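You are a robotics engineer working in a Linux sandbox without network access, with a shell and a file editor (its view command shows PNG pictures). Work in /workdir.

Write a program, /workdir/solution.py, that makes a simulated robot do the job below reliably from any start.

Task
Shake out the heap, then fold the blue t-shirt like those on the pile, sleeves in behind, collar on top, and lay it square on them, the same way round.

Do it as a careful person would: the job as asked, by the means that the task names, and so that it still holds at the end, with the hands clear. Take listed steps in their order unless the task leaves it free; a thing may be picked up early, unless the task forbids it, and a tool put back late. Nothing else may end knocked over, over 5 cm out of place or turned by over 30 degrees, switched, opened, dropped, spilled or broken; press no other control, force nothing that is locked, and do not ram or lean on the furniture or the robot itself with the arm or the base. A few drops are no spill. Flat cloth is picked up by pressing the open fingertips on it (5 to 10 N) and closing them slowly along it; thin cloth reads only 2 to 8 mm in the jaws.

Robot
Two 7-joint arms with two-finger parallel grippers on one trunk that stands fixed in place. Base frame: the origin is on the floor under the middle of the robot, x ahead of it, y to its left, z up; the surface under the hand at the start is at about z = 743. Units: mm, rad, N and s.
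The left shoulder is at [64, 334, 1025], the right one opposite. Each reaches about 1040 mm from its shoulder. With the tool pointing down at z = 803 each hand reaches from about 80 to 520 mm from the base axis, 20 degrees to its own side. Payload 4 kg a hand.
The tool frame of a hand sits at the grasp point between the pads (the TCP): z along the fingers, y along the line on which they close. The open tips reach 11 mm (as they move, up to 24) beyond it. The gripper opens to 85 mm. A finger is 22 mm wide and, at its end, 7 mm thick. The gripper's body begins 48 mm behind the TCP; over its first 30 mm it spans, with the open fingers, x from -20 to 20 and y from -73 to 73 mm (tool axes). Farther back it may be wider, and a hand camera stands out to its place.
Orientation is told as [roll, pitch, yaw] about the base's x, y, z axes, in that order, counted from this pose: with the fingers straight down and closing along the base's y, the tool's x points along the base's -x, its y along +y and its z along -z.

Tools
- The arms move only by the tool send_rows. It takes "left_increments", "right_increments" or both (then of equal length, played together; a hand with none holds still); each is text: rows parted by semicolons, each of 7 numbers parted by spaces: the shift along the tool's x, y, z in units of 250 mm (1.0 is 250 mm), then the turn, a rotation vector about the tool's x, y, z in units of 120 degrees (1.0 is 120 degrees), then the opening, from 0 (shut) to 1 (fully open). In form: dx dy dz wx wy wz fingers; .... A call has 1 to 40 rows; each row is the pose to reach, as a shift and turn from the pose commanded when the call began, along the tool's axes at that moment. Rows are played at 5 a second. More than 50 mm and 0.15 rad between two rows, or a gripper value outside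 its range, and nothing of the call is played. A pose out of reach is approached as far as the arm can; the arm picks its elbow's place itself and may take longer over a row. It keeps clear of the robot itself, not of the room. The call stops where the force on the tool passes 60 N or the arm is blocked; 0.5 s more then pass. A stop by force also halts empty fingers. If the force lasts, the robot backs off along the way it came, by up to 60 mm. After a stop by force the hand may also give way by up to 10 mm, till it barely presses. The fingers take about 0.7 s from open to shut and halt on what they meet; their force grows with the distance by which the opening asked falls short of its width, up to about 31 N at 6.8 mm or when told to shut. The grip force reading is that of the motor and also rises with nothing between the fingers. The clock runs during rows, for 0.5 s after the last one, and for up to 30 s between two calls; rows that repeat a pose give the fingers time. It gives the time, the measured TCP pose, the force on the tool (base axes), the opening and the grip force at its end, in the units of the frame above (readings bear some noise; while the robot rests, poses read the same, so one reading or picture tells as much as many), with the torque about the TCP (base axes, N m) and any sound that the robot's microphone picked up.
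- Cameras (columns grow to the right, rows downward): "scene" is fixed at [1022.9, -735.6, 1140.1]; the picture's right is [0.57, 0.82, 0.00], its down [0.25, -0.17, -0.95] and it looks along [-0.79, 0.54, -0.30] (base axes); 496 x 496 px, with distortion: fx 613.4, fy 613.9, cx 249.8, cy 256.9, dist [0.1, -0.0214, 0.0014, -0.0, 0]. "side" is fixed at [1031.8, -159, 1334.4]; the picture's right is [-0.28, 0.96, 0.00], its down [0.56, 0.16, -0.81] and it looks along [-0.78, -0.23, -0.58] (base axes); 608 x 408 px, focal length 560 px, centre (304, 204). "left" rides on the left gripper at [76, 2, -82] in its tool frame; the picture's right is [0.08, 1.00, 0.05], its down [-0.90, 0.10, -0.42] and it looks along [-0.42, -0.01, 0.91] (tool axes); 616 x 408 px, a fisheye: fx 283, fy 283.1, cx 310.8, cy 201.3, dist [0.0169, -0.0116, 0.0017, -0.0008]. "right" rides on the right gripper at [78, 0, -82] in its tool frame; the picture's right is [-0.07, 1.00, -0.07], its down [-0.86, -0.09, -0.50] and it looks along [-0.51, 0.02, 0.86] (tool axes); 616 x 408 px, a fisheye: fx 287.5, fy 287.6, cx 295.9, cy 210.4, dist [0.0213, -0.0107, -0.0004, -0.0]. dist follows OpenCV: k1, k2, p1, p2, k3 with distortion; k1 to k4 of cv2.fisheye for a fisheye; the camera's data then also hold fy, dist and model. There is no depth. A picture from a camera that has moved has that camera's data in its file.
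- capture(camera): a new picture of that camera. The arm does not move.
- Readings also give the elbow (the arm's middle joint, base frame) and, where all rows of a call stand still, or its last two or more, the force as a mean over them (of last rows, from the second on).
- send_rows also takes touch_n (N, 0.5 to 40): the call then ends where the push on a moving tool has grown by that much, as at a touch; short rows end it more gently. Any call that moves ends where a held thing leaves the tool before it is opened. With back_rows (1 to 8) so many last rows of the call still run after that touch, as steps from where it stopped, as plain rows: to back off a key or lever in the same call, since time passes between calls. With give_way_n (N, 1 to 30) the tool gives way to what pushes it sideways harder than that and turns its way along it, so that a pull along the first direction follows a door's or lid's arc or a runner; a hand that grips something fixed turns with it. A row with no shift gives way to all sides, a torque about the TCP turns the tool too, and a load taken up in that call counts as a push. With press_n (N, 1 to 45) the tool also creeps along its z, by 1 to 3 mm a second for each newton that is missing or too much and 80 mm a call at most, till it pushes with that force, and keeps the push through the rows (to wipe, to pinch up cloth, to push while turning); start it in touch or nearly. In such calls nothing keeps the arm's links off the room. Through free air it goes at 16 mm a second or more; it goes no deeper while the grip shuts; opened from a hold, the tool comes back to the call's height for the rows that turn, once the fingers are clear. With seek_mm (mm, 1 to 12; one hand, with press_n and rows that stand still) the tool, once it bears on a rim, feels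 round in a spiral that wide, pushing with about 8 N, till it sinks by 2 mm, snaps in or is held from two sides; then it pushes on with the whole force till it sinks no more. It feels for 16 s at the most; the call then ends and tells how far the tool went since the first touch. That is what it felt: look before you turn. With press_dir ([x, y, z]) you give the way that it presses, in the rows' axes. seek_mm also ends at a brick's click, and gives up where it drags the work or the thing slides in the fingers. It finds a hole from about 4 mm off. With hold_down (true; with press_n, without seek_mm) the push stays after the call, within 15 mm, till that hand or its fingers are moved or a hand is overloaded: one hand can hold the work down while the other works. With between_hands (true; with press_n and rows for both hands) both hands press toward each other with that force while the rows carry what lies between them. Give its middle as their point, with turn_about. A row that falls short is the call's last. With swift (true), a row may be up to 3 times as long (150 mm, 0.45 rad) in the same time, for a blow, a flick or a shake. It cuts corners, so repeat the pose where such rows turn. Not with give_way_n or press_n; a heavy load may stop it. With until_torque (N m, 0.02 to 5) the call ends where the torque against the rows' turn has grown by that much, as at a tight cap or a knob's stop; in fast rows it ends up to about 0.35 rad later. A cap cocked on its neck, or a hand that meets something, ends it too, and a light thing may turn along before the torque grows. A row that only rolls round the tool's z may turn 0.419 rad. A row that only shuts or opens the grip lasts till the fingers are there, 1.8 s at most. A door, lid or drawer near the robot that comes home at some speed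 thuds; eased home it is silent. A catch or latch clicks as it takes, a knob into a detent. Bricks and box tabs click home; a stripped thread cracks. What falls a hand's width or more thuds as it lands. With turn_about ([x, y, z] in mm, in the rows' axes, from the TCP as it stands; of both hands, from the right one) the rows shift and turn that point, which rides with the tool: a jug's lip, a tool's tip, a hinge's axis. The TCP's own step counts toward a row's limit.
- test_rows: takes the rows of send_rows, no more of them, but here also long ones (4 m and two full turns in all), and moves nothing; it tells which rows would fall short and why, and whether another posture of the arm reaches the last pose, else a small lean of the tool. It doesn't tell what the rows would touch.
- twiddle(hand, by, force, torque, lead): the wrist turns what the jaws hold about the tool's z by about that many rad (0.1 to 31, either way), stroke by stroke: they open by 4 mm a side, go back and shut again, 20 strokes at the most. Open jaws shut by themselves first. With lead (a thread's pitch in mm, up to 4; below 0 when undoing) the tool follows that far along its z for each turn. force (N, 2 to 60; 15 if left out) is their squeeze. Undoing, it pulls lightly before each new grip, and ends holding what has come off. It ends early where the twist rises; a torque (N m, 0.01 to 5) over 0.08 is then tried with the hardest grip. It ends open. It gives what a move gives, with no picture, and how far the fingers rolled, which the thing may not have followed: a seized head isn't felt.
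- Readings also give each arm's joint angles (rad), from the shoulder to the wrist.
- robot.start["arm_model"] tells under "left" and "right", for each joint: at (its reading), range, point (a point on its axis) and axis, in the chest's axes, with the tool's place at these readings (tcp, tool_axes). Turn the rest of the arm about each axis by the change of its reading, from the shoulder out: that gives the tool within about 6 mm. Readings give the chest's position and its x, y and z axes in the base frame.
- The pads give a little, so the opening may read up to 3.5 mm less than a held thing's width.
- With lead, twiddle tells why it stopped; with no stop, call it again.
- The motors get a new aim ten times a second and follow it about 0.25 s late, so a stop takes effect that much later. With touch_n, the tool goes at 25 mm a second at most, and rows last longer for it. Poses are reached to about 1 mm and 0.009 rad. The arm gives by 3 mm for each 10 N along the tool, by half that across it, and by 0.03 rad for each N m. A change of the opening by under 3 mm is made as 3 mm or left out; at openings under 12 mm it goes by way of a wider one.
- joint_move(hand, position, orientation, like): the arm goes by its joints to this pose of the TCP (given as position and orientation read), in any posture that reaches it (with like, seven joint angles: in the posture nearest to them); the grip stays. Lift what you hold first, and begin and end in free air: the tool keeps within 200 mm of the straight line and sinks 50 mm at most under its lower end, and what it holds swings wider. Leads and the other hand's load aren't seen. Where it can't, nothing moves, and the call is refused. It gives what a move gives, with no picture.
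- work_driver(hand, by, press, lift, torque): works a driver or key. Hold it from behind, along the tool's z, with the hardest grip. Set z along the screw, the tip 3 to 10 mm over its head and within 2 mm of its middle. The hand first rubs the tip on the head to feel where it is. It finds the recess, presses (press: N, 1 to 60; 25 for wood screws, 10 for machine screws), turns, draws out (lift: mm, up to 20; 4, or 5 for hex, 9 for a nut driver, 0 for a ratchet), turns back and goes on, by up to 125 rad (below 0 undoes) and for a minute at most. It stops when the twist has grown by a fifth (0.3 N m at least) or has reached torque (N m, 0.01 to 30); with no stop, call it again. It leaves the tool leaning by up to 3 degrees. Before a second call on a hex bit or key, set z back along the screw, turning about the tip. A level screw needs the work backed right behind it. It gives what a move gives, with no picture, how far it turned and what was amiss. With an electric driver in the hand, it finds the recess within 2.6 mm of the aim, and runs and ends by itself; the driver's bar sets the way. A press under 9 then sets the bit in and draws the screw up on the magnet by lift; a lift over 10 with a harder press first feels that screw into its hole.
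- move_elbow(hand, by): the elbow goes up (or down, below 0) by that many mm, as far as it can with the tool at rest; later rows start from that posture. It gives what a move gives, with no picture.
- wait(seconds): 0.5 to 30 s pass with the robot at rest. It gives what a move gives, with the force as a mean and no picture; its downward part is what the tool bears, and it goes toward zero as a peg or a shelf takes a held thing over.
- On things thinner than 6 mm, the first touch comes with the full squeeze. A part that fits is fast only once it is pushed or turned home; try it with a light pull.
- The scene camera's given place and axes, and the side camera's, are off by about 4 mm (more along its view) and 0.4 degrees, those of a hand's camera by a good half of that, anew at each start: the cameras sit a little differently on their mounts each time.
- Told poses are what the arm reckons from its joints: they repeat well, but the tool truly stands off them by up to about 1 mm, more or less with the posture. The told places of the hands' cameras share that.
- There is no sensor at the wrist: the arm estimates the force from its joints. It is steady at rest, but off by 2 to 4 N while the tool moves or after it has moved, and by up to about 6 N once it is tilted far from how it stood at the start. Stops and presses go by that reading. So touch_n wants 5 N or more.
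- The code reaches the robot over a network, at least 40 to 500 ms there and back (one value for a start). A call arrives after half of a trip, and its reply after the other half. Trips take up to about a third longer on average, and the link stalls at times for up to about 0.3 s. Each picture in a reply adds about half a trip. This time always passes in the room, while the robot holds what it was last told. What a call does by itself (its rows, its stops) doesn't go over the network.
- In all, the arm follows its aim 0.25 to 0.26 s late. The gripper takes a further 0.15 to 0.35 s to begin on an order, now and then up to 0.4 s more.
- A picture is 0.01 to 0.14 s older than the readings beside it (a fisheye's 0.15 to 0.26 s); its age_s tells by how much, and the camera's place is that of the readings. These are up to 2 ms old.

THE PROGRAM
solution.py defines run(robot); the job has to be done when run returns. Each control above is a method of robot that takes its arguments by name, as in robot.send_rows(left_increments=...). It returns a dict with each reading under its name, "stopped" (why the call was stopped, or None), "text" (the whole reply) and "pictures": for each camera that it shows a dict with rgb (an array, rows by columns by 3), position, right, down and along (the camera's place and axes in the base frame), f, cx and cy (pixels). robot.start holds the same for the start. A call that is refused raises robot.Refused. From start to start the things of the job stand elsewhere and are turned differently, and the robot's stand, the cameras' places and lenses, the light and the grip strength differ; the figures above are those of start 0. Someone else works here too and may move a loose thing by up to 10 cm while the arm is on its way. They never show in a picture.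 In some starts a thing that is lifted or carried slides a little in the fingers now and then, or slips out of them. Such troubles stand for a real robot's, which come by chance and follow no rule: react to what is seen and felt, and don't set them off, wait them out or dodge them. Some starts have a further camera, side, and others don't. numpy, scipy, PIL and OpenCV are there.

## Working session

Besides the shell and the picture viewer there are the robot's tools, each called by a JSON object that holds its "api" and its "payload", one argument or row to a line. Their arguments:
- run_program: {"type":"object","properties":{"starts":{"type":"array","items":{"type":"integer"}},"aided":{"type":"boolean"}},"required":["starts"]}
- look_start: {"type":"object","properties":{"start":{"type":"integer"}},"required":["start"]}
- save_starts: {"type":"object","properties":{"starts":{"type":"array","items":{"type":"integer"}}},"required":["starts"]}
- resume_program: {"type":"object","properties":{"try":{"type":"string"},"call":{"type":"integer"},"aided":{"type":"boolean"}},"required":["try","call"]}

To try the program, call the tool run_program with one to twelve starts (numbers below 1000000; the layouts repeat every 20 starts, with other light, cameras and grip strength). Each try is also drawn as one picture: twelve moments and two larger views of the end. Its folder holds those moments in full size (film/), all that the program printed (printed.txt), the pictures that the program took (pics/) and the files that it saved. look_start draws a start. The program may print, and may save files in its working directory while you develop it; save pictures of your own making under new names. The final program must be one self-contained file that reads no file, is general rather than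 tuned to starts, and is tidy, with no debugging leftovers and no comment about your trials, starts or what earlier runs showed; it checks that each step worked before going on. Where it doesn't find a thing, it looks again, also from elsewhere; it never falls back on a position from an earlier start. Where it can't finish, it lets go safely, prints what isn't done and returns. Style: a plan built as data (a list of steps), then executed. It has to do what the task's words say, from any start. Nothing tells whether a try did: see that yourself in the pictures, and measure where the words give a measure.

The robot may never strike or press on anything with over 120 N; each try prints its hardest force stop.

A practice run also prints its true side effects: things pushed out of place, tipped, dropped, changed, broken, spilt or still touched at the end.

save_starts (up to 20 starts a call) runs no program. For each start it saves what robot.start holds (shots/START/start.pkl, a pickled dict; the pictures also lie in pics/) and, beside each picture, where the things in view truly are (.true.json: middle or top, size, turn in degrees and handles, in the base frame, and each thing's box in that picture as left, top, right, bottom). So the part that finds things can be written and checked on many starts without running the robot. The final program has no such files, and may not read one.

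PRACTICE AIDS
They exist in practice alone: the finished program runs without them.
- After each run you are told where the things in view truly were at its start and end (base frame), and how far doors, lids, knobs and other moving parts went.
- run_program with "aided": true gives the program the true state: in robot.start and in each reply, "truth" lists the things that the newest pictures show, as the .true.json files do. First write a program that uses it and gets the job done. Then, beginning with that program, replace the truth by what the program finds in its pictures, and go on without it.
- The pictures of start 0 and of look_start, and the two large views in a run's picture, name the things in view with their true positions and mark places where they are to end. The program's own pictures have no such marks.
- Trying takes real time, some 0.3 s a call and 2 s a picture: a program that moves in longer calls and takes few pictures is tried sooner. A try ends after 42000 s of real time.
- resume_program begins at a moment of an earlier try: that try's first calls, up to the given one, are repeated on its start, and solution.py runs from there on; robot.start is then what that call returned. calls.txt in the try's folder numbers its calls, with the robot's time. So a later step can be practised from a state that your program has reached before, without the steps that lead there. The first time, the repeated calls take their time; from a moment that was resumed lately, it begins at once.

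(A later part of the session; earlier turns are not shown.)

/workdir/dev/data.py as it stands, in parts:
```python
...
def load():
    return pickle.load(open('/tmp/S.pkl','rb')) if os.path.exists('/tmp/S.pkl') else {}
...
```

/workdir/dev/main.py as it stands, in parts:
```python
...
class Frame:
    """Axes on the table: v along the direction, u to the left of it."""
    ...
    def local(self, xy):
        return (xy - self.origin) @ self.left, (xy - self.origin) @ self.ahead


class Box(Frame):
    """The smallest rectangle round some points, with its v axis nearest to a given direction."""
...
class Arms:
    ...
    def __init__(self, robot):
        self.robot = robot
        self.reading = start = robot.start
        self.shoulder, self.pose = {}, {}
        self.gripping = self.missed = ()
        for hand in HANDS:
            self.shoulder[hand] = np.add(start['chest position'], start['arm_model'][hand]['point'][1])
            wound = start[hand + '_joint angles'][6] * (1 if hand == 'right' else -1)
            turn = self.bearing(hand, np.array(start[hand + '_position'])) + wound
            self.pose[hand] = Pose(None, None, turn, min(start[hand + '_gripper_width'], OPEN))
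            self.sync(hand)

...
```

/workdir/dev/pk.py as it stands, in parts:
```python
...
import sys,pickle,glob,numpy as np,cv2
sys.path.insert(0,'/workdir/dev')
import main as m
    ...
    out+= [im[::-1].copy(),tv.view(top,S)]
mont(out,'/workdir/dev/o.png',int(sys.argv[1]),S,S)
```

```bash
cd /workdir && cat > dev/fin.py <<'E'
"""fin.py run dirs: top view of the end state in the true frame of the pile's top shirt, with measures"""
import sys,glob,json,numpy as np,cv2
from PIL import Image
sys.path.insert(0,'/workdir/dev')
from main import Frame
from scipy import ndimage
END=json.load(open('/workdir/dev/end.json'))
R=160;S=1.25
def ortho(png,fr,z):
    c=json.load(open(png[:-3]+'json')); rgb=np.array(Image.open(png).convert('RGB'))
    v,u=np.meshgrid(np.arange(R,-R,-1/S),np.arange(R,-R,-1/S),indexing='ij')
    P=np.dstack([fr.origin+u[...,None]*fr.left+v[...,None]*fr.ahead,np.full(u.shape,z)])-c['position']
    x,y,d=(P@np.array(c[k]) for k in('right','down','along')); o=np.hypot(x,y)+1e-9; t=np.arctan2(o,d)
    s=t*np.polyval([*c['dist'][::-1],1],t*t)/o
    im=cv2.remap(rgb,(c['f']*x*s+c['cx']).astype('f4'),(c['fy']*y*s+c['cy']).astype('f4'),cv2.INTER_CUBIC)
    return im,u,v
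tiles=[]
for d in sys.argv[1:]:
    n=int(d.split('start')[1].strip('/'))
    if str(n) not in END: continue
    T=[t for t in json.load(open(f'/workdir/shots/{n%20}/pics/000_left.true.json'))['things'] if t['name'].startswith('folded')][0]
    e=END[str(n)]; fr=Frame(e[2] if len(e)>2 else T['centre'][:2],np.radians((e[3] if len(e)>3 else T['yaw'])+90)); seat=T['centre'][2]+11
    pics=sorted(glob.glob(d+'/pics/*_right.png'),key=lambda p:int(p.split('/')[-1].split('_')[0]))[-4:]
    ext=[]
    for side,p in zip((1,-1),pics[2:]):
        im,u,v=ortho(p,fr,seat+8); col=(im+6.0)/np.median(im[(abs(u)>140)|(abs(v)>150)]+6.0,axis=0)
        m=ndimage.binary_opening(col[...,2]>1.73*col[...,0],iterations=2); lab,_=ndimage.label(m); m=lab==np.argmax(np.bincount(lab[lab>0]))
        ext+=[(side*u[m]).max()-94.5,(side*v[m]).max()-114.5]
    im,u,v=ortho(pics[0],fr,seat+15); px=lambda a,b:(int((R-a)*S),int((R-b)*S))
    cv2.rectangle(im,px(94.5,114.5),px(-94.5,-114.5),(0,255,0),1)
    mid,neck=(np.array(fr.local(np.array(p[:2]))) for p in e[:2])
    cv2.circle(im,px(*neck),3,(255,255,0),-1); cv2.putText(im,str(n),(4,16),0,0.55,(255,0,0),1)
    print(n,'beyond L,far,R,near',np.round(ext).astype(int).tolist(),'middle',mid.round().tolist(),'neck',neck.round().tolist())
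    tiles.append(im)
while len(tiles)%4: tiles.append(tiles[0]*0)
Image.fromarray(np.vstack([np.hstack(tiles[i:i+4]) for i in range(0,len(tiles),4)])).save('/workdir/dev/o.png')
E
cat > dev/end.json <<'E'
{"261":[[572,-74],[677,-20]],"262":[[543,-20],[650,-1]],"263":[[582,-42],[681,15]],"264":[[524,-86],[646,-91]],"265":[[528,-65],[619,-2]],"268":[[564,-105],[671,-78]],"269":[[566,-39],[679,-46]],"271":[[558,-145],[666,-151]]}
E
python3 dev/fin.py runs/046*
```

```text
261 beyond L,far,R,near [-1, 4, -4, -2] middle [-1.0, -8.0] neck [-7.0, 110.0]
262 beyond L,far,R,near [0, 0, -6, 4] middle [-1.0, -13.0] neck [-5.0, 96.0]
263 beyond L,far,R,near [5, -2, -3, 7] middle [-0.0, -15.0] neck [-12.0, 99.0]
264 beyond L,far,R,near [9, 5, -6, 10] middle [4.0, -17.0] neck [7.0, 105.0]
265 beyond L,far,R,near [0, -2, -6, -2] middle [-2.0, -10.0] neck [11.0, 100.0]
268 beyond L,far,R,near [9, 3, 2, -5] middle [1.0, -9.0] neck [2.0, 101.0]
269 beyond L,far,R,near [0, 6, 6, -2] middle [-1.0, -10.0] neck [-18.0, 102.0]
271 beyond L,far,R,near [9, -3, -7, 2] middle [4.0, -11.0] neck [11.0, 97.0]
```

View /workdir/dev/o.png

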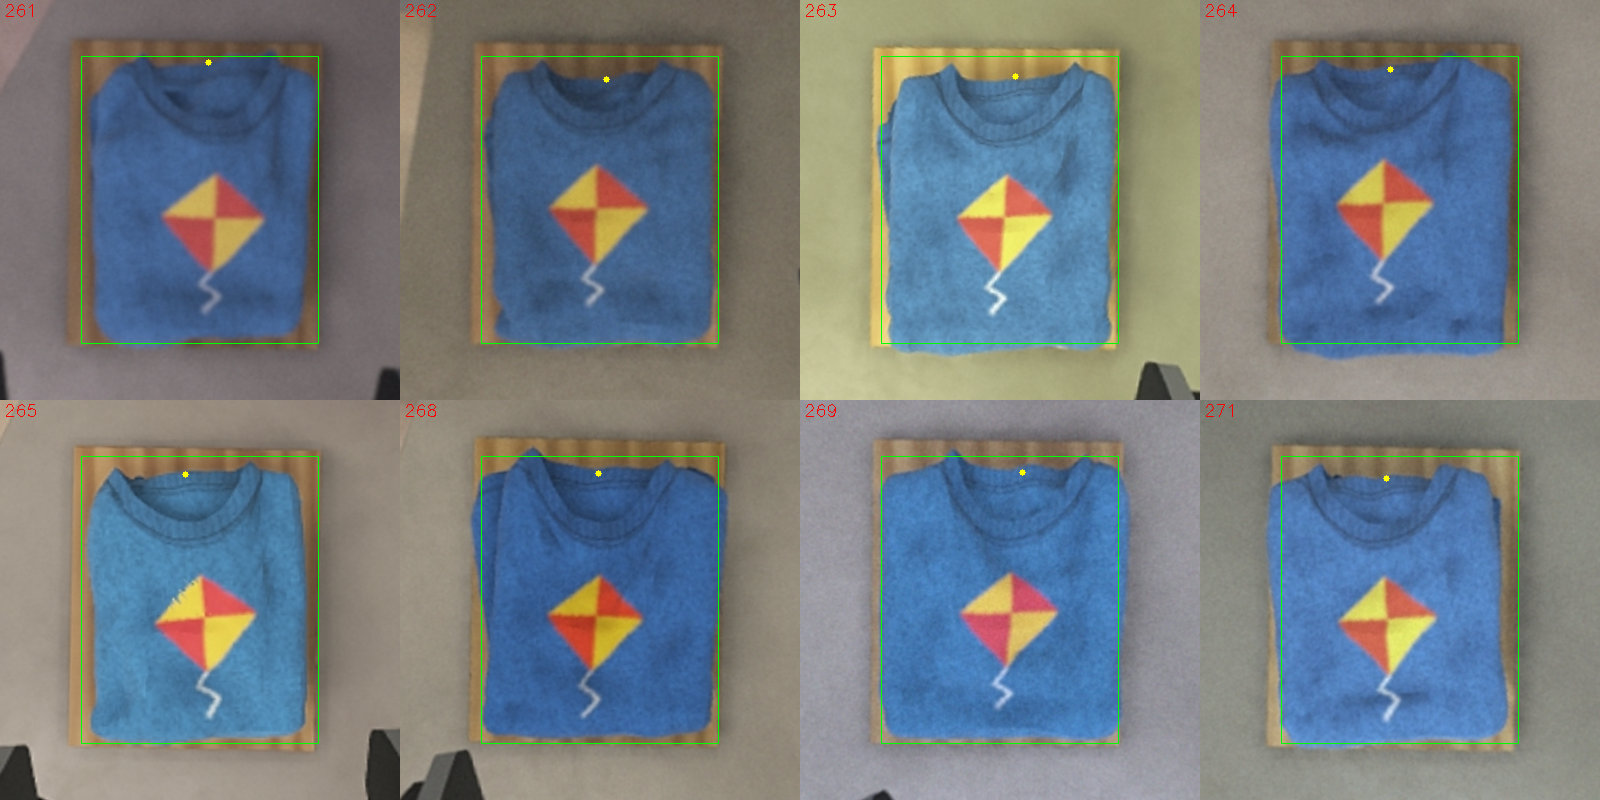

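View /workdir/runs/046_start265/film.png

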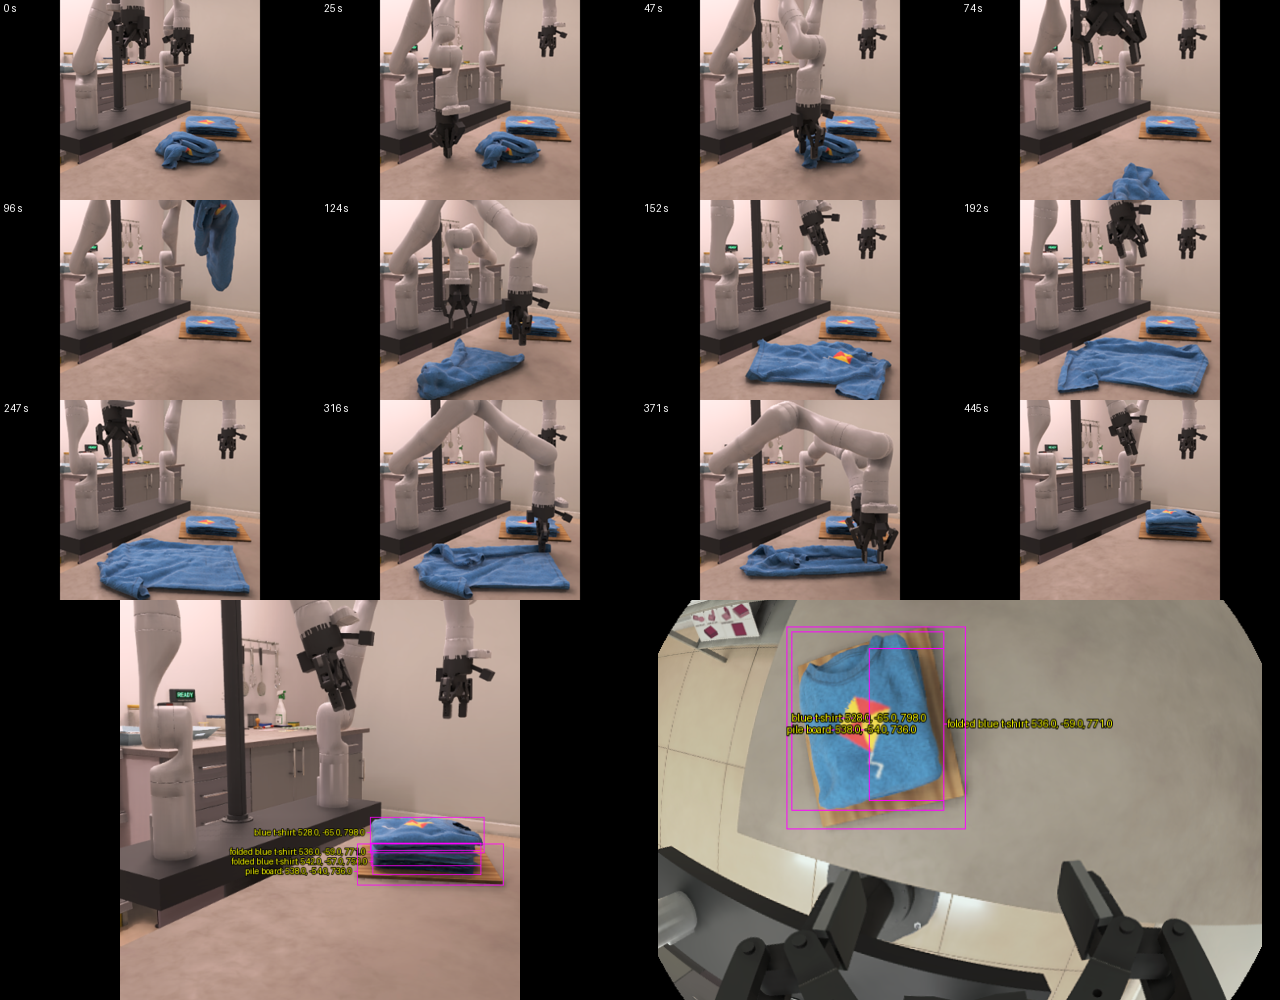

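{"api": "run_program", "payload": {
  "starts": [272,273,274,275,276,277,278,279,280,286,287,290]
}}

```text
start 272: the program ran to its end; ended at 1165 s after 653 calls; force stops 0; side effects: none; picture: runs/047_start272/film.png
truly, at the start (base frame, mm): blue t-shirt middle [606.0, -329.0, 759.0], its own corners (two of the hem, then the upper outer ends) [[625.0, -392.0, 733.0], [683.0, -320.0, 733.0], [689.0, -280.0, 732.0], [561.0, -411.0, 732.0]], the middle of its top edge [570.0, -234.0, 733.0], 20% lying open; folded blue t-shirt middle [557.0, 18.0, 771.0], turned -76.0 degrees; folded blue t-shirt middle [565.0, 28.0, 749.0], turned -77.0 degrees; pile board middle [560.0, 22.0, 735.0], turned -76.0 degrees
truly, at the end (base frame, mm): blue t-shirt middle [544.0, 18.0, 795.0], its own corners (two of the hem, then the upper outer ends) [[612.0, 83.0, 782.0], [650.0, 8.0, 792.0], [570.0, 71.0, 793.0], [561.0, 11.0, 791.0]], the middle of its top edge [659.0, 47.0, 785.0], 29% lying open; folded blue t-shirt middle [557.0, 18.0, 771.0], turned -76.0 degrees; folded blue t-shirt middle [565.0, 28.0, 749.0], turned -77.0 degrees; pile board middle [560.0, 22.0, 735.0], turned -76.0 degrees
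Could not see that it lies square and flat: the shirt sticks out over the pile.
Could not see that it lies square and flat: the shirt sticks out over the pile.
The shirt lies folded on the pile.

start 273: the program ran to its end; ended at 582 s after 310 calls; force stops 0; side effects: none; picture: runs/047_start273/film.png
truly, at the start (base frame, mm): blue t-shirt middle [502.0, -464.0, 770.0], its own corners (two of the hem, then the upper outer ends) [[513.0, -399.0, 744.0], [430.0, -437.0, 744.0], [406.0, -470.0, 743.0], [579.0, -411.0, 743.0]], the middle of its top edge [491.0, -565.0, 744.0], 20% lying open; folded blue t-shirt middle [505.0, -153.0, 781.0], turned -83.0 degrees; folded blue t-shirt middle [515.0, -144.0, 760.0], turned -85.0 degrees; pile board middle [509.0, -150.0, 746.0], turned -84.0 degrees
truly, at the end (base frame, mm): blue t-shirt middle [500.0, -145.0, 804.0], its own corners (two of the hem, then the upper outer ends) [[584.0, -71.0, 798.0], [620.0, -218.0, 801.0], [525.0, -80.0, 807.0], [540.0, -116.0, 812.0]], the middle of its top edge [608.0, -136.0, 793.0], 27% lying open; folded blue t-shirt middle [505.0, -153.0, 781.0], turned -83.0 degrees; folded blue t-shirt middle [515.0, -144.0, 760.0], turned -85.0 degrees; pile board middle [509.0, -150.0, 746.0], turned -84.0 degrees
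The shirt lies folded on the pile.

start 274: the program ran to its end; ended at 1144 s after 627 calls; force stops 0; side effects: none; picture: runs/047_start274/film.png
truly, at the start (base frame, mm): blue t-shirt middle [586.0, -378.0, 772.0], its own corners (two of the hem, then the upper outer ends) [[643.0, -345.0, 746.0], [560.0, -305.0, 746.0], [519.0, -308.0, 745.0], [676.0, -403.0, 745.0]], the middle of its top edge [502.0, -435.0, 746.0], 20% lying open; folded blue t-shirt middle [602.0, -93.0, 784.0], turned -58.0 degrees; folded blue t-shirt middle [607.0, -91.0, 762.0], turned -59.0 degrees; pile board middle [604.0, -88.0, 748.0], turned -58.0 degrees
truly, at the end (base frame, mm): blue t-shirt middle [597.0, -101.0, 808.0], its own corners (two of the hem, then the upper outer ends) [[666.0, -44.0, 804.0], [688.0, -71.0, 805.0], [610.0, -70.0, 803.0], [600.0, -60.0, 815.0]], the middle of its top edge [690.0, -54.0, 796.0], 26% lying open; folded blue t-shirt middle [602.0, -93.0, 784.0], turned -58.0 degrees; folded blue t-shirt middle [607.0, -91.0, 762.0], turned -59.0 degrees; pile board middle [604.0, -88.0, 748.0], turned -58.0 degrees
Could not spread the shirt on its front: the shirt does not come to lie flat.
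The shirt lies folded on the pile.

start 275: the program ran to its end; ended at 500 s after 279 calls; force stops 0; side effects: none; picture: runs/047_start275/film.png
truly, at the start (base frame, mm): blue t-shirt middle [615.0, -341.0, 765.0], its own corners (two of the hem, then the upper outer ends) [[669.0, -378.0, 739.0], [670.0, -286.0, 739.0], [650.0, -251.0, 738.0], [631.0, -433.0, 738.0]], the middle of its top edge [528.0, -288.0, 739.0], 20% lying open; folded blue t-shirt middle [488.0, 7.0, 776.0], turned -74.0 degrees; folded blue t-shirt middle [496.0, 17.0, 755.0], turned -76.0 degrees; pile board middle [491.0, 10.0, 741.0], turned -75.0 degrees
truly, at the end (base frame, mm): blue t-shirt middle [482.0, 1.0, 801.0], its own corners (two of the hem, then the upper outer ends) [[550.0, 61.0, 792.0], [579.0, 8.0, 798.0], [514.0, 1.0, 807.0], [493.0, 44.0, 800.0]], the middle of its top edge [592.0, 24.0, 788.0], 25% lying open; folded blue t-shirt middle [488.0, 6.0, 776.0], turned -74.0 degrees; folded blue t-shirt middle [496.0, 17.0, 755.0], turned -76.0 degrees; pile board middle [491.0, 10.0, 741.0], turned -75.0 degrees
The shirt lies folded on the pile.

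start 276: the program ran to its end; ended at 1096 s after 598 calls; force stops 0; side effects: none; picture: runs/047_start276/film.png
truly, at the start (base frame, mm): blue t-shirt middle [602.0, -362.0, 768.0], its own corners (two of the hem, then the upper outer ends) [[598.0, -427.0, 742.0], [677.0, -379.0, 742.0], [696.0, -344.0, 741.0], [532.0, -423.0, 741.0]], the middle of its top edge [600.0, -260.0, 742.0], 20% lying open; folded blue t-shirt middle [549.0, -31.0, 780.0], turned -116.0 degrees; folded blue t-shirt middle [554.0, -28.0, 758.0], turned -117.0 degrees; pile board middle [554.0, -30.0, 744.0], turned -116.0 degrees
truly, at the end (base frame, mm): blue t-shirt middle [536.0, -26.0, 804.0], its own corners (two of the hem, then the upper outer ends) [[667.0, -18.0, 803.0], [613.0, -100.0, 801.0], [520.0, -81.0, 807.0], [532.0, -34.0, 815.0]], the middle of its top edge [636.0, -67.0, 798.0], 26% lying open; folded blue t-shirt middle [549.0, -30.0, 780.0], turned -116.0 degrees; folded blue t-shirt middle [554.0, -28.0, 758.0], turned -117.0 degrees; pile board middle [554.0, -30.0, 744.0], turned -116.0 degrees
Could not see that it lies square and flat: the shirt sticks out over the pile.
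The shirt lies folded on the pile.

start 277: the program ran to its end; ended at 600 s after 332 calls; force stops 0; side effects: none; picture: runs/047_start277/film.png
truly, at the start (base frame, mm): blue t-shirt middle [591.0, -354.0, 761.0], its own corners (two of the hem, then the upper outer ends) [[526.0, -363.0, 735.0], [588.0, -431.0, 735.0], [627.0, -444.0, 735.0], [518.0, -297.0, 735.0]], the middle of its top edge [691.0, -333.0, 735.0], 20% lying open; folded blue t-shirt middle [509.0, -52.0, 773.0], turned -94.0 degrees; folded blue t-shirt middle [517.0, -56.0, 751.0], turned -96.0 degrees; pile board middle [513.0, -50.0, 737.0], turned -95.0 degrees
truly, at the end (base frame, mm): blue t-shirt middle [498.0, -52.0, 798.0], its own corners (two of the hem, then the upper outer ends) [[585.0, -37.0, 795.0], [583.0, -102.0, 793.0], [545.0, -8.0, 796.0], [531.0, -21.0, 799.0]], the middle of its top edge [610.0, -61.0, 785.0], 26% lying open; folded blue t-shirt middle [509.0, -52.0, 773.0], turned -94.0 degrees; folded blue t-shirt middle [517.0, -56.0, 751.0], turned -96.0 degrees; pile board middle [513.0, -50.0, 737.0], turned -95.0 degrees
Could not spread the shirt on its front: the shirt is not in the fingers.
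The shirt lies folded on the pile.

start 278: the program ran to its end; ended at 1735 s after 926 calls; force stops 0; side effects: none; picture: runs/047_start278/film.png
truly, at the start (base frame, mm): blue t-shirt middle [573.0, -351.0, 768.0], its own corners (two of the hem, then the upper outer ends) [[617.0, -303.0, 742.0], [526.0, -290.0, 742.0], [489.0, -305.0, 741.0], [666.0, -349.0, 741.0]], the middle of its top edge [510.0, -431.0, 742.0], 20% lying open; folded blue t-shirt middle [488.0, -42.0, 779.0], turned -72.0 degrees; folded blue t-shirt middle [495.0, -33.0, 758.0], turned -73.0 degrees; pile board middle [491.0, -38.0, 744.0], turned -72.0 degrees
truly, at the end (base frame, mm): blue t-shirt middle [484.0, -43.0, 804.0], its own corners (two of the hem, then the upper outer ends) [[561.0, 7.0, 797.0], [572.0, -47.0, 798.0], [524.0, -63.0, 800.0], [491.0, 23.0, 808.0]], the middle of its top edge [585.0, 4.0, 791.0], 29% lying open; folded blue t-shirt middle [487.0, -42.0, 779.0], turned -72.0 degrees; folded blue t-shirt middle [495.0, -33.0, 758.0], turned -73.0 degrees; pile board middle [490.0, -38.0, 744.0], turned -72.0 degrees
Could not see that it lies square and flat: the shirt sticks out over the pile.
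Could not see that it lies square and flat: the shirt does not lie square on the pile.
The shirt lies folded on the pile.

start 279: the program ran to its end; ended at 726 s after 345 calls; force stops 0; side effects: none; picture: runs/047_start279/film.png
truly, at the start (base frame, mm): blue t-shirt middle [578.0, -383.0, 771.0], its own corners (two of the hem, then the upper outer ends) [[575.0, -320.0, 746.0], [540.0, -353.0, 752.0], [486.0, -370.0, 746.0], [668.0, -360.0, 746.0]], the middle of its top edge [543.0, -484.0, 747.0], 21% lying open; folded blue t-shirt middle [570.0, -21.0, 784.0], turned -88.0 degrees; folded blue t-shirt middle [578.0, -18.0, 763.0], turned -89.0 degrees; pile board middle [573.0, -18.0, 749.0], turned -88.0 degrees
truly, at the end (base frame, mm): blue t-shirt middle [558.0, -25.0, 808.0], its own corners (two of the hem, then the upper outer ends) [[641.0, 24.0, 807.0], [660.0, -43.0, 806.0], [587.0, -68.0, 810.0], [566.0, -52.0, 815.0]], the middle of its top edge [663.0, -17.0, 796.0], 26% lying open; folded blue t-shirt middle [570.0, -21.0, 784.0], turned -88.0 degrees; folded blue t-shirt middle [578.0, -18.0, 763.0], turned -89.0 degrees; pile board middle [573.0, -18.0, 749.0], turned -88.0 degrees
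The shirt lies folded on the pile.

start 280: the program ran to its end; ended at 854 s after 449 calls; force stops 0; side effects: none; picture: runs/047_start280/film.png
truly, at the start (base frame, mm): blue t-shirt middle [583.0, -373.0, 770.0], its own corners (two of the hem, then the upper outer ends) [[632.0, -416.0, 744.0], [644.0, -325.0, 744.0], [629.0, -288.0, 744.0], [587.0, -466.0, 744.0]], the middle of its top edge [503.0, -310.0, 744.0], 20% lying open; folded blue t-shirt middle [521.0, -49.0, 782.0], turned -111.0 degrees; folded blue t-shirt middle [527.0, -47.0, 761.0], turned -113.0 degrees; pile board middle [525.0, -48.0, 747.0], turned -112.0 degrees
truly, at the end (base frame, mm): blue t-shirt middle [499.0, -43.0, 807.0], its own corners (two of the hem, then the upper outer ends) [[603.0, -39.0, 798.0], [562.0, -90.0, 809.0], [516.0, -103.0, 801.0], [518.0, -29.0, 814.0]], the middle of its top edge [606.0, -79.0, 794.0], 27% lying open; folded blue t-shirt middle [520.0, -49.0, 782.0], turned -111.0 degrees; folded blue t-shirt middle [527.0, -47.0, 761.0], turned -113.0 degrees; pile board middle [525.0, -48.0, 747.0], turned -112.0 degrees
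Could not spread the shirt on its front: the shirt is not in the fingers.
Could not spread the shirt on its front: the shirt is not in the fingers.
The shirt lies folded on the pile.

start 286: the program ran to its end; ended at 655 s after 322 calls; force stops 0; side effects: none; picture: runs/047_start286/film.png
truly, at the start (base frame, mm): blue t-shirt middle [561.0, -424.0, 765.0], its own corners (two of the hem, then the upper outer ends) [[623.0, -402.0, 739.0], [549.0, -348.0, 739.0], [509.0, -343.0, 738.0], [645.0, -465.0, 738.0]], the middle of its top edge [468.0, -464.0, 739.0], 20% lying open; folded blue t-shirt middle [556.0, -68.0, 776.0], turned -103.0 degrees; folded blue t-shirt middle [564.0, -74.0, 755.0], turned -105.0 degrees; pile board middle [561.0, -67.0, 741.0], turned -104.0 degrees
truly, at the end (base frame, mm): blue t-shirt middle [545.0, -63.0, 802.0], its own corners (two of the hem, then the upper outer ends) [[654.0, -52.0, 796.0], [632.0, -124.0, 797.0], [589.0, -20.0, 797.0], [533.0, -88.0, 815.0]], the middle of its top edge [649.0, -85.0, 794.0], 26% lying open; folded blue t-shirt middle [556.0, -68.0, 776.0], turned -103.0 degrees; folded blue t-shirt middle [563.0, -74.0, 755.0], turned -105.0 degrees; pile board middle [561.0, -67.0, 741.0], turned -104.0 degrees
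The shirt lies folded on the pile.

start 287: the program ran to its end; ended at 1091 s after 601 calls; force stops 0; side effects: none; picture: runs/047_start287/film.png
truly, at the start (base frame, mm): blue t-shirt middle [618.0, -300.0, 765.0], its own corners (two of the hem, then the upper outer ends) [[662.0, -252.0, 739.0], [571.0, -238.0, 739.0], [534.0, -253.0, 738.0], [711.0, -297.0, 738.0]], the middle of its top edge [554.0, -379.0, 739.0], 20% lying open; folded blue t-shirt middle [574.0, 83.0, 776.0], turned -91.0 degrees; folded blue t-shirt middle [582.0, 79.0, 755.0], turned -92.0 degrees; pile board middle [578.0, 86.0, 741.0], turned -92.0 degrees
truly, at the end (base frame, mm): blue t-shirt middle [558.0, 86.0, 800.0], its own corners (two of the hem, then the upper outer ends) [[650.0, 154.0, 791.0], [641.0, 79.0, 792.0], [593.0, 117.0, 800.0], [597.0, 60.0, 801.0]], the middle of its top edge [671.0, 84.0, 788.0], 28% lying open; folded blue t-shirt middle [574.0, 83.0, 776.0], turned -91.0 degrees; folded blue t-shirt middle [582.0, 79.0, 755.0], turned -92.0 degrees; pile board middle [578.0, 86.0, 741.0], turned -92.0 degrees
Could not see that it lies square and flat: the shirt sticks out over the pile.
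The shirt lies folded on the pile.

start 290: the program ran to its end; ended at 3410 s after 1676 calls; force stops 0; side effects: none; picture: runs/047_start290/film.png
truly, at the start (base frame, mm): blue t-shirt middle [516.0, -454.0, 777.0], its own corners (two of the hem, then the upper outer ends) [[516.0, -519.0, 751.0], [592.0, -468.0, 751.0], [610.0, -431.0, 751.0], [449.0, -519.0, 751.0]], the middle of its top edge [509.0, -352.0, 751.0], 20% lying open; folded blue t-shirt middle [478.0, -99.0, 789.0], turned -97.0 degrees; folded blue t-shirt middle [485.0, -101.0, 767.0], turned -99.0 degrees; pile board middle [482.0, -97.0, 753.0], turned -98.0 degrees
truly, at the end (base frame, mm): blue t-shirt middle [654.0, -496.0, 754.0], its own corners (two of the hem, then the upper outer ends) [[393.0, -458.0, 760.0], [528.0, -714.0, 774.0], [853.0, -627.0, 752.0], [671.0, -315.0, 751.0]], the middle of its top edge [823.0, -416.0, 751.0], 83% lying open
Could not see that it lies square and flat: the shirt sticks out over the pile.
Could not see that it lies square and flat: the shirt sticks out over the pile.
Could not see that it is folded like the others: the folded shirt is not the size of the others.
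Could not see that it lies square and flat: the shirt sticks out over the pile.
Could not spread the shirt on its front: the fingers missed the cloth.
Could not spread the shirt on its front: the fingers missed the cloth.
Could not spread the shirt on its front: the fingers missed the cloth.
Could not spread the shirt on its front: the fingers missed the cloth.
Could not spread the shirt on its front: the fingers missed the cloth.
Could not spread the shirt on its front: the fingers missed the cloth.
Could not spread the shirt on its front: the fingers missed the cloth.
Could not spread the shirt on its front: the fingers missed the cloth.
Could not spread the shirt on its front: the fingers missed the cloth.
Could not spread the shirt on its front: the fingers missed the cloth.
Could not spread the shirt on its front: the fingers missed the cloth.
Could not spread the shirt on its front: the fingers missed the cloth.
Not done: spread the shirt on its front; fold in the first sleeve; fold in the second sleeve; fold the hem up to the collar; see that it is folded like the others; take it by its fold; lay it on the pile, collar on top; see that it lies square and flat.
```

```bash
cd /workdir && python3 - <<'E'
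import json
e=json.load(open('dev/end.json'))
e.update({"272":[[544,18],[659,47]],"273":[[500,-145],[608,-136]],"274":[[597,-101],[690,-54]],"275":[[482,1],[592,24]],"276":[[536,-26],[636,-67]],"277":[[498,-52],[610,-61]],"278":[[484,-43],[585,4]],"279":[[558,-25],[663,-17]],"280":[[499,-43],[606,-79]],"286":[[545,-63],[649,-85]],"287":[[558,86],[671,84]]})
json.dump(e,open('dev/end.json','w'))
E
python3 dev/fin.py runs/047*; ls -ld --time-style=full-iso runs/047*
```

```text
272 beyond L,far,R,near [19, 3, -4, 6] middle [3.0, -13.0] neck [3.0, 106.0]
273 beyond L,far,R,near [11, 5, -2, -6] middle [9.0, -4.0] neck [4.0, 104.0]
274 beyond L,far,R,near [-4, 1, 6, -5] middle [-4.0, -8.0] neck [-14.0, 95.0]
275 beyond L,far,R,near [0, 4, 4, -5] middle [-4.0, -7.0] neck [-12.0, 105.0]
276 beyond L,far,R,near [3, -5, -6, 8] middle [-2.0, -13.0] neck [5.0, 94.0]
277 beyond L,far,R,near [2, 1, -8, 1] middle [-1.0, -11.0] neck [-2.0, 101.0]
278 beyond L,far,R,near [13, 10, -3, -1] middle [0.0, -4.0] neck [14.0, 106.0]
279 beyond L,far,R,near [-1, -3, -2, 6] middle [-4.0, -12.0] neck [1.0, 93.0]
280 beyond L,far,R,near [-3, -1, 1, 8] middle [-2.0, -23.0] neck [2.0, 90.0]
286 beyond L,far,R,near [-1, -3, -5, 0] middle [2.0, -12.0] neck [4.0, 94.0]
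287 beyond L,far,R,near [9, -2, 0, 3] middle [3.0, -16.0] neck [3.0, 97.0]
drwxr-xr-x 4 agent agent 4096 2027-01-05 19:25:09.533587213 +0000 runs/047_start272
drwxr-xr-x 4 agent agent 4096 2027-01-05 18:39:48.809487772 +0000 runs/047_start273
drwxr-xr-x 4 agent agent 4096 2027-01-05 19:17:57.817571434 +0000 runs/047_start274
drwxr-xr-x 4 agent agent 4096 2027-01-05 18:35:42.961478787 +0000 runs/047_start275
drwxr-xr-x 4 agent agent 4096 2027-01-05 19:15:04.361565094 +0000 runs/047_start276
drwxr-xr-x 4 agent agent 4096 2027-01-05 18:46:39.077502767 +0000 runs/047_start277
drwxr-xr-x 4 agent agent 4096 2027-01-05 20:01:42.181667352 +0000 runs/047_start278
drwxr-xr-x 4 agent agent 4096 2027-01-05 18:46:10.425501720 +0000 runs/047_start279
drwxr-xr-x 4 agent agent 4096 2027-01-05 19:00:32.669533235 +0000 runs/047_start280
drwxr-xr-x 4 agent agent 4096 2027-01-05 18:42:26.909493551 +0000 runs/047_start286
drwxr-xr-x 4 agent agent 4096 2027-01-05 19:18:25.397572442 +0000 runs/047_start287
drwxr-xr-x 4 agent agent 4096 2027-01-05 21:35:06.541872187 +0000 runs/047_start290
```

View /workdir/dev/o.png

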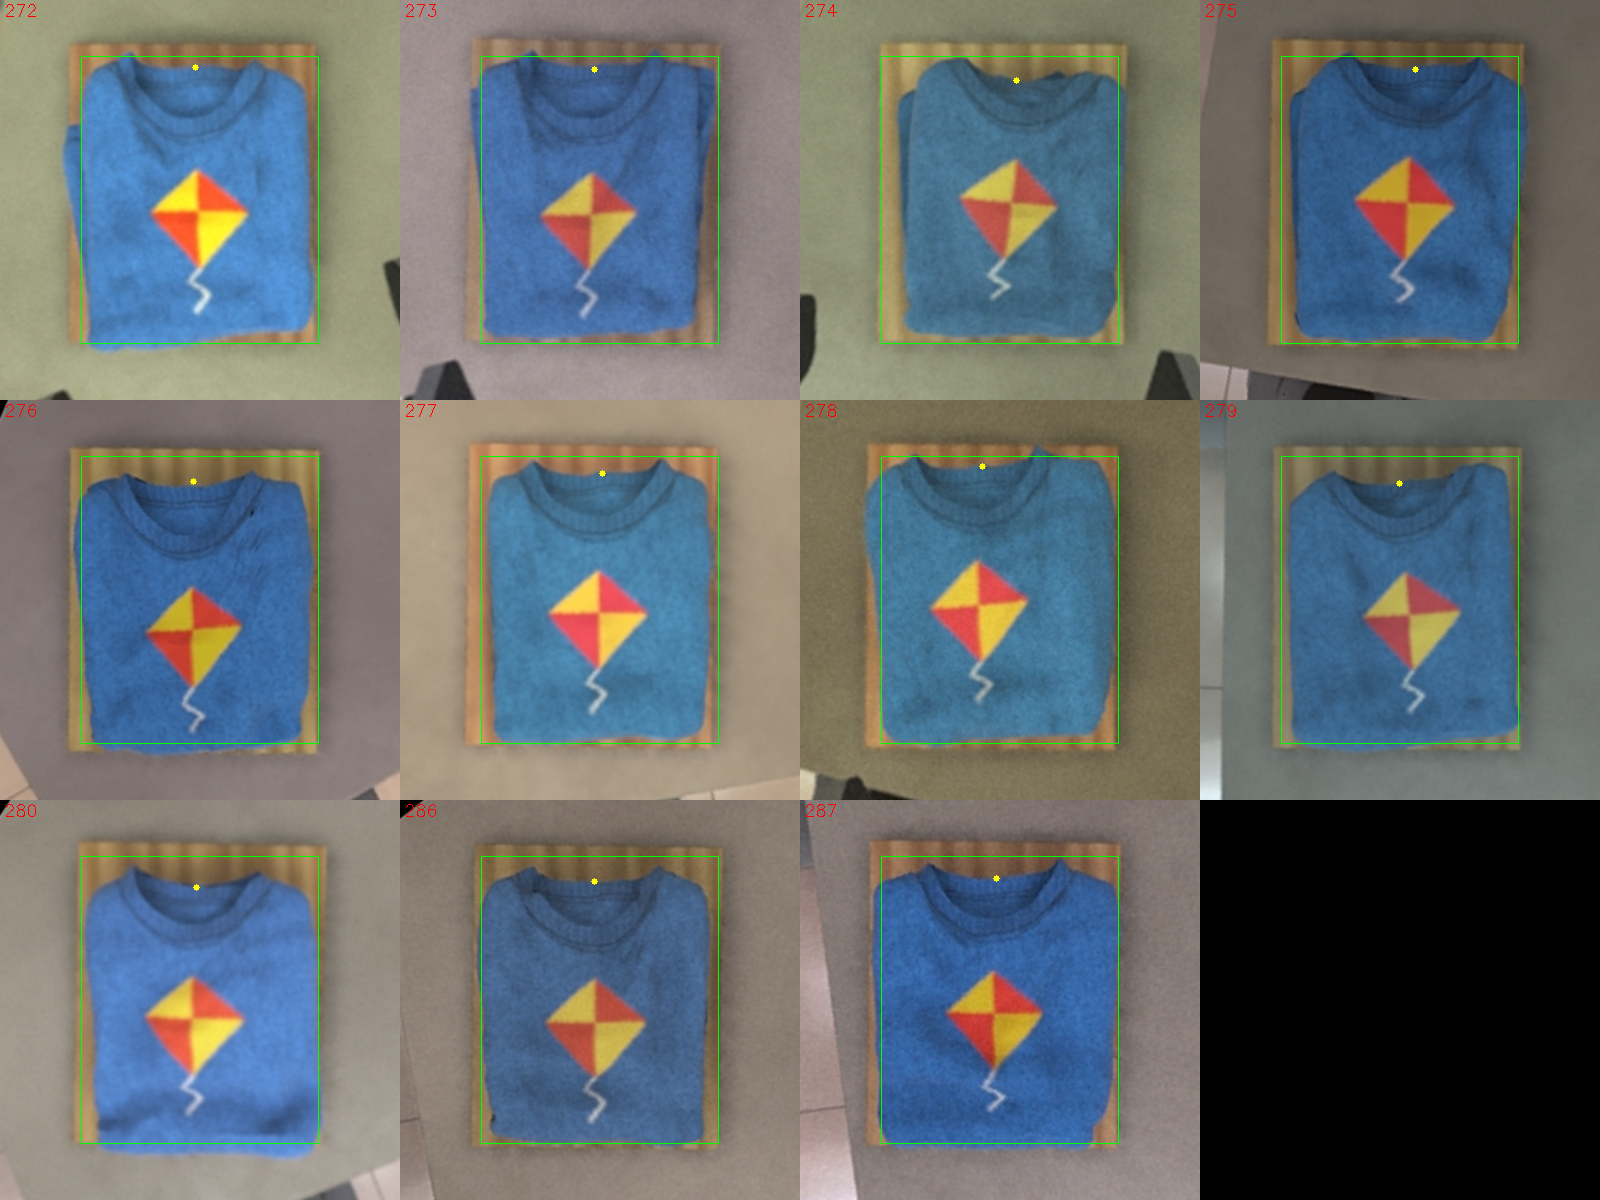

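View /workdir/runs/047_start290/film.png

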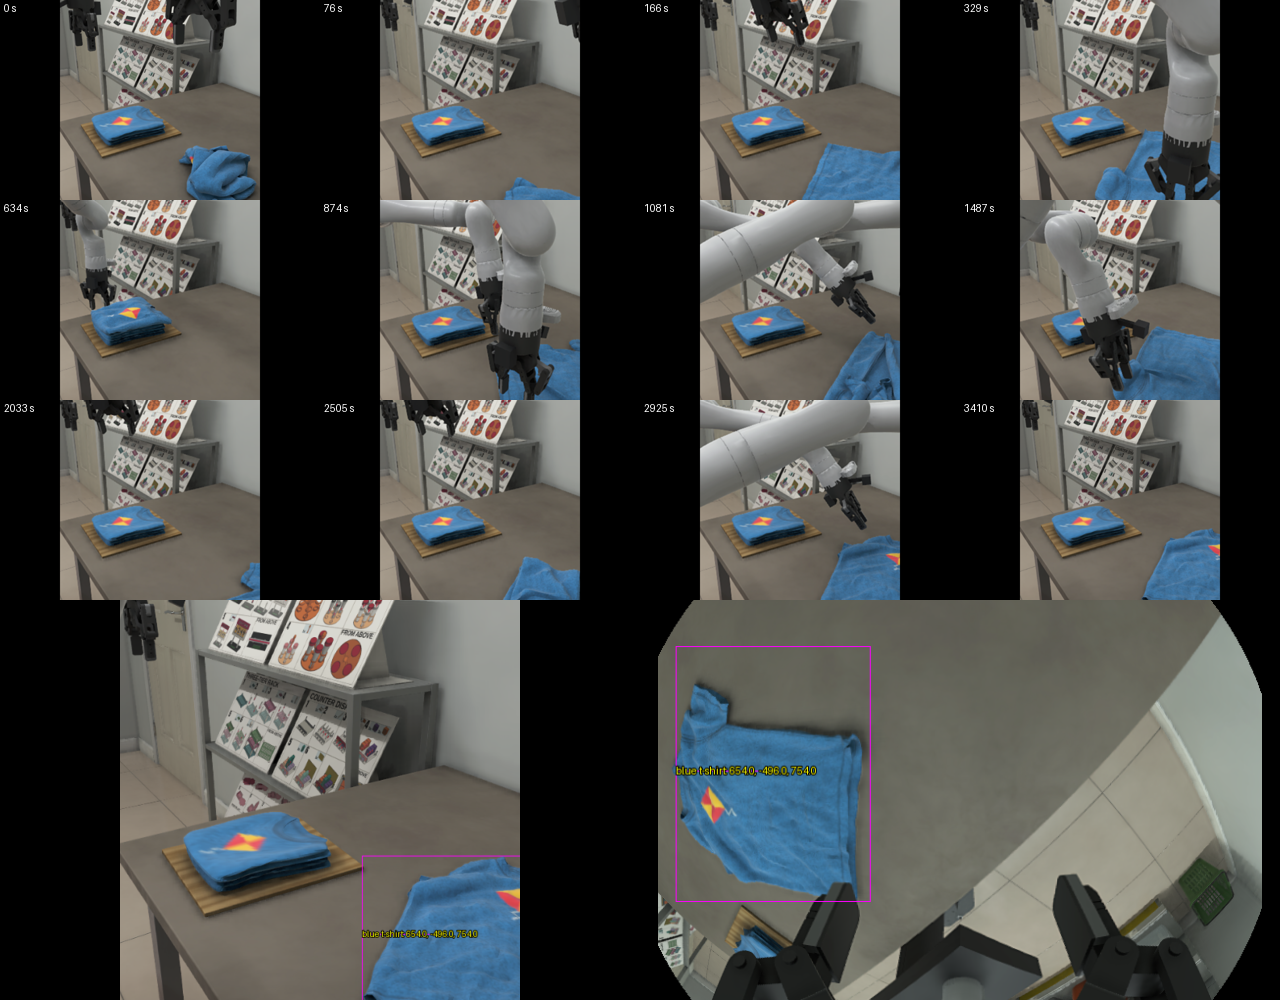

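```bash
cd /workdir && cat > dev/rej.py <<'E'
"""rej.py run dirs: every stacking of unaided runs, with the packet before it"""
import sys,glob,json,numpy as np,cv2
from PIL import Image
sys.path.insert(0,'/workdir/dev')
from main import Frame,Box
from scipy import ndimage
R=160;S=0.94
def ortho(png,fr,z,R=R):
    c=json.load(open(png[:-3]+'json')); rgb=np.array(Image.open(png).convert('RGB'))
    v,u=np.meshgrid(np.arange(R,-R,-1/S),np.arange(R,-R,-1/S),indexing='ij')
    P=np.dstack([fr.origin+u[...,None]*fr.left+v[...,None]*fr.ahead,np.full(u.shape,z)])-c['position']
    x,y,d=(P@np.array(c[k]) for k in('right','down','along')); o=np.hypot(x,y)+1e-9; t=np.arctan2(o,d)
    s=t*np.polyval([*c['dist'][::-1],1],t*t)/o
    im=cv2.remap(rgb,(c['f']*x*s+c['cx']).astype('f4'),(c['fy']*y*s+c['cy']).astype('f4'),cv2.INTER_CUBIC)
    return im,u,v
def mask(im,u,v):
    col=(im+6.0)/np.median(im[(abs(u)>140)|(abs(v)>150)]+6.0,axis=0)
    m=ndimage.binary_opening(col[...,2]>1.73*col[...,0],iterations=2); lab,_=ndimage.label(m)
    return lab==np.argmax(np.bincount(lab[lab>0]))
tiles=[]; ALL=sys.argv[1]=='all'
for d in sys.argv[2:]:
    n=int(d.split('start')[1].strip('/'))
    T=[t for t in json.load(open(f'/workdir/shots/{n%20}/pics/000_left.true.json'))['things'] if t['name'].startswith('folded')][0]
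    fr=Frame(T['centre'][:2],np.radians(T['yaw']+90)); seat=T['centre'][2]+11
    pics=sorted(glob.glob(d+'/pics/*_right.png'),key=lambda p:int(p.split('/')[-1].split('_')[0]))
    eye=np.array([json.load(open(p[:-3]+'json'))['position'][:2] for p in pics]); E=np.array(fr.local(eye)).T
    rims=[i for i in range(len(pics)-1) if np.linalg.norm(E[i]-E[i+1]-(206,245))<45 and np.linalg.norm(E[i]+E[i+1])<140]
    for k,(b,i) in enumerate(zip(rims[::2],rims[1::2])):
        X=[]
        for j in (b,i):
            ext=[]
            for side,p in zip((1,-1),pics[j:j+2]):
                im,u,v=ortho(p,fr,seat+(8 if j==i else -8)); m=mask(im,u,v)
                ext+=[(side*u[m]).max()-94.5,(side*v[m]).max()-114.5]
            X.append(np.round(ext).astype(int).tolist())
        ok=i==len(pics)-2 and 'lies folded on' in open(d+'/printed.txt').read()
        print(n,k,pics[i].split('/')[-1][:4],'ok ' if ok else 'REJ','bare',X[0],'final',X[1])
        if ok and not ALL: continue
        f0=Frame(eye[b-3],0.5+np.pi); im,u,v=ortho(pics[b-3],f0,seat-35,230); m=mask(im,u,v)
        bx=Box(f0.origin+u[m][:,None]*f0.left+v[m][:,None]*f0.ahead,f0.direction)
        im=np.ascontiguousarray(ortho(pics[b-3],bx,seat-35)[0][:,::-1]); cv2.putText(im,f'{n}/{k} {bx.width:.0f}x{bx.length:.0f}',(4,16),0,0.5,(255,0,0),1); tiles.append(im)
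        im,u,v=ortho(pics[i-2],fr,seat+15); px=lambda a,b:(int((R-a)*S),int((R-b)*S))
        cv2.rectangle(im,px(94.5,114.5),px(-94.5,-114.5),(0,255,0),1); cv2.putText(im,str(X[1]),(4,16),0,0.5,(255,0,0),1); tiles.append(im)
while len(tiles)%6: tiles.append(tiles[0]*0)
Image.fromarray(np.vstack([np.hstack(tiles[i:i+6]) for i in range(0,len(tiles),6)])).save('/workdir/dev/o.png')
E
python3 dev/rej.py rej runs/046* runs/047*; tail -32 runs/047_start290/calls.txt | tr '\n' ';'
```

```text
261 0 304_ ok  bare [0, -3, -8, -4] final [0, 4, -4, -2]
262 0 302_ ok  bare [-3, -1, -8, -3] final [0, 0, -7, 4]
263 0 318_ ok  bare [-2, -3, -7, -2] final [5, -1, -3, 7]
264 0 251_ ok  bare [1, 0, -8, -5] final [9, 4, -7, 10]
265 0 278_ ok  bare [0, -2, -7, -2] final [0, -2, -7, -3]
266 0 284_ REJ bare [-3, -1, -4, -3] final [0, -1, -2, 6]
268 0 353_ ok  bare [-3, 1, -3, -6] final [8, 3, 2, -5]
269 0 354_ ok  bare [-2, 0, -7, -6] final [1, 6, 5, -2]
271 0 297_ ok  bare [1, -3, -8, -2] final [8, -3, -8, 2]
272 0 246_ REJ bare [4, -1, -10, -4] final [10, 21, 8, -4]
272 1 492_ REJ bare [3, 0, -10, -4] final [37, 1, 8, 2]
272 2 710_ ok  bare [4, -1, -10, -4] final [19, 3, -4, 5]
273 0 353_ ok  bare [1, 1, -7, -9] final [10, 5, -1, -6]
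274 0 683_ ok  bare [-5, -1, -2, -5] final [-5, 1, 6, -5]
275 0 319_ ok  bare [0, -1, -6, -4] final [0, 4, 4, -4]
276 0 335_ REJ bare [2, -6, -7, 1] final [15, -2, -7, 14]
276 1 653_ ok  bare [2, -6, -7, 1] final [3, -6, -7, 8]
277 0 376_ ok  bare [2, -1, -10, -3] final [2, 1, -8, 1]
278 0 379_ REJ bare [2, -2, -9, -4] final [5, 6, 11, -4]
278 1 722_ REJ bare [2, -3, -9, -4] final [10, 5, -9, 0]
278 2 991_ ok  bare [2, -3, -10, -4] final [12, 10, -3, -1]
279 0 392_ ok  bare [-2, -3, -6, -3] final [0, -3, -1, 5]
280 0 500_ ok  bare [-4, -1, -3, -4] final [-4, -1, 1, 8]
286 0 368_ ok  bare [-2, -3, -6, -3] final [0, -2, -4, 0]
287 0 305_ REJ bare [1, -2, -7, -4] final [1, 6, 19, 3]
287 1 657_ ok  bare [1, -2, -7, -3] final [8, -1, 0, 3]
1645 3343.2 s send_rows;1646 3345.9 s send_rows;1647 3348.3 s send_rows;1648 3349.4 s send_rows;1649 3352.2 s send_rows;1650 3356.7 s send_rows;1651 3358.9 s send_rows;1652 3362.0 s send_rows;1653 3366.9 s send_rows;1654 3367.2 s capture;1655 3369.9 s send_rows;1656 3370.1 s capture;1657 3373.0 s send_rows;1658 3373.3 s capture;1659 3375.3 s send_rows;1660 3375.5 s capture;1661 3377.7 s send_rows;1662 3378.0 s capture;1663 3380.7 s send_rows;1664 3381.0 s capture;1665 3381.7 s test_rows;1666 3386.3 s send_rows;1667 3387.4 s move_elbow;1668 3388.5 s move_elbow;1669 3390.8 s send_rows;1670 3394.2 s send_rows;1671 3396.6 s send_rows;1672 3397.8 s send_rows;1673 3400.2 s send_rows;1674 3404.6 s send_rows;1675 3406.6 s send_rows;1676 3409.8 s send_rows;
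```

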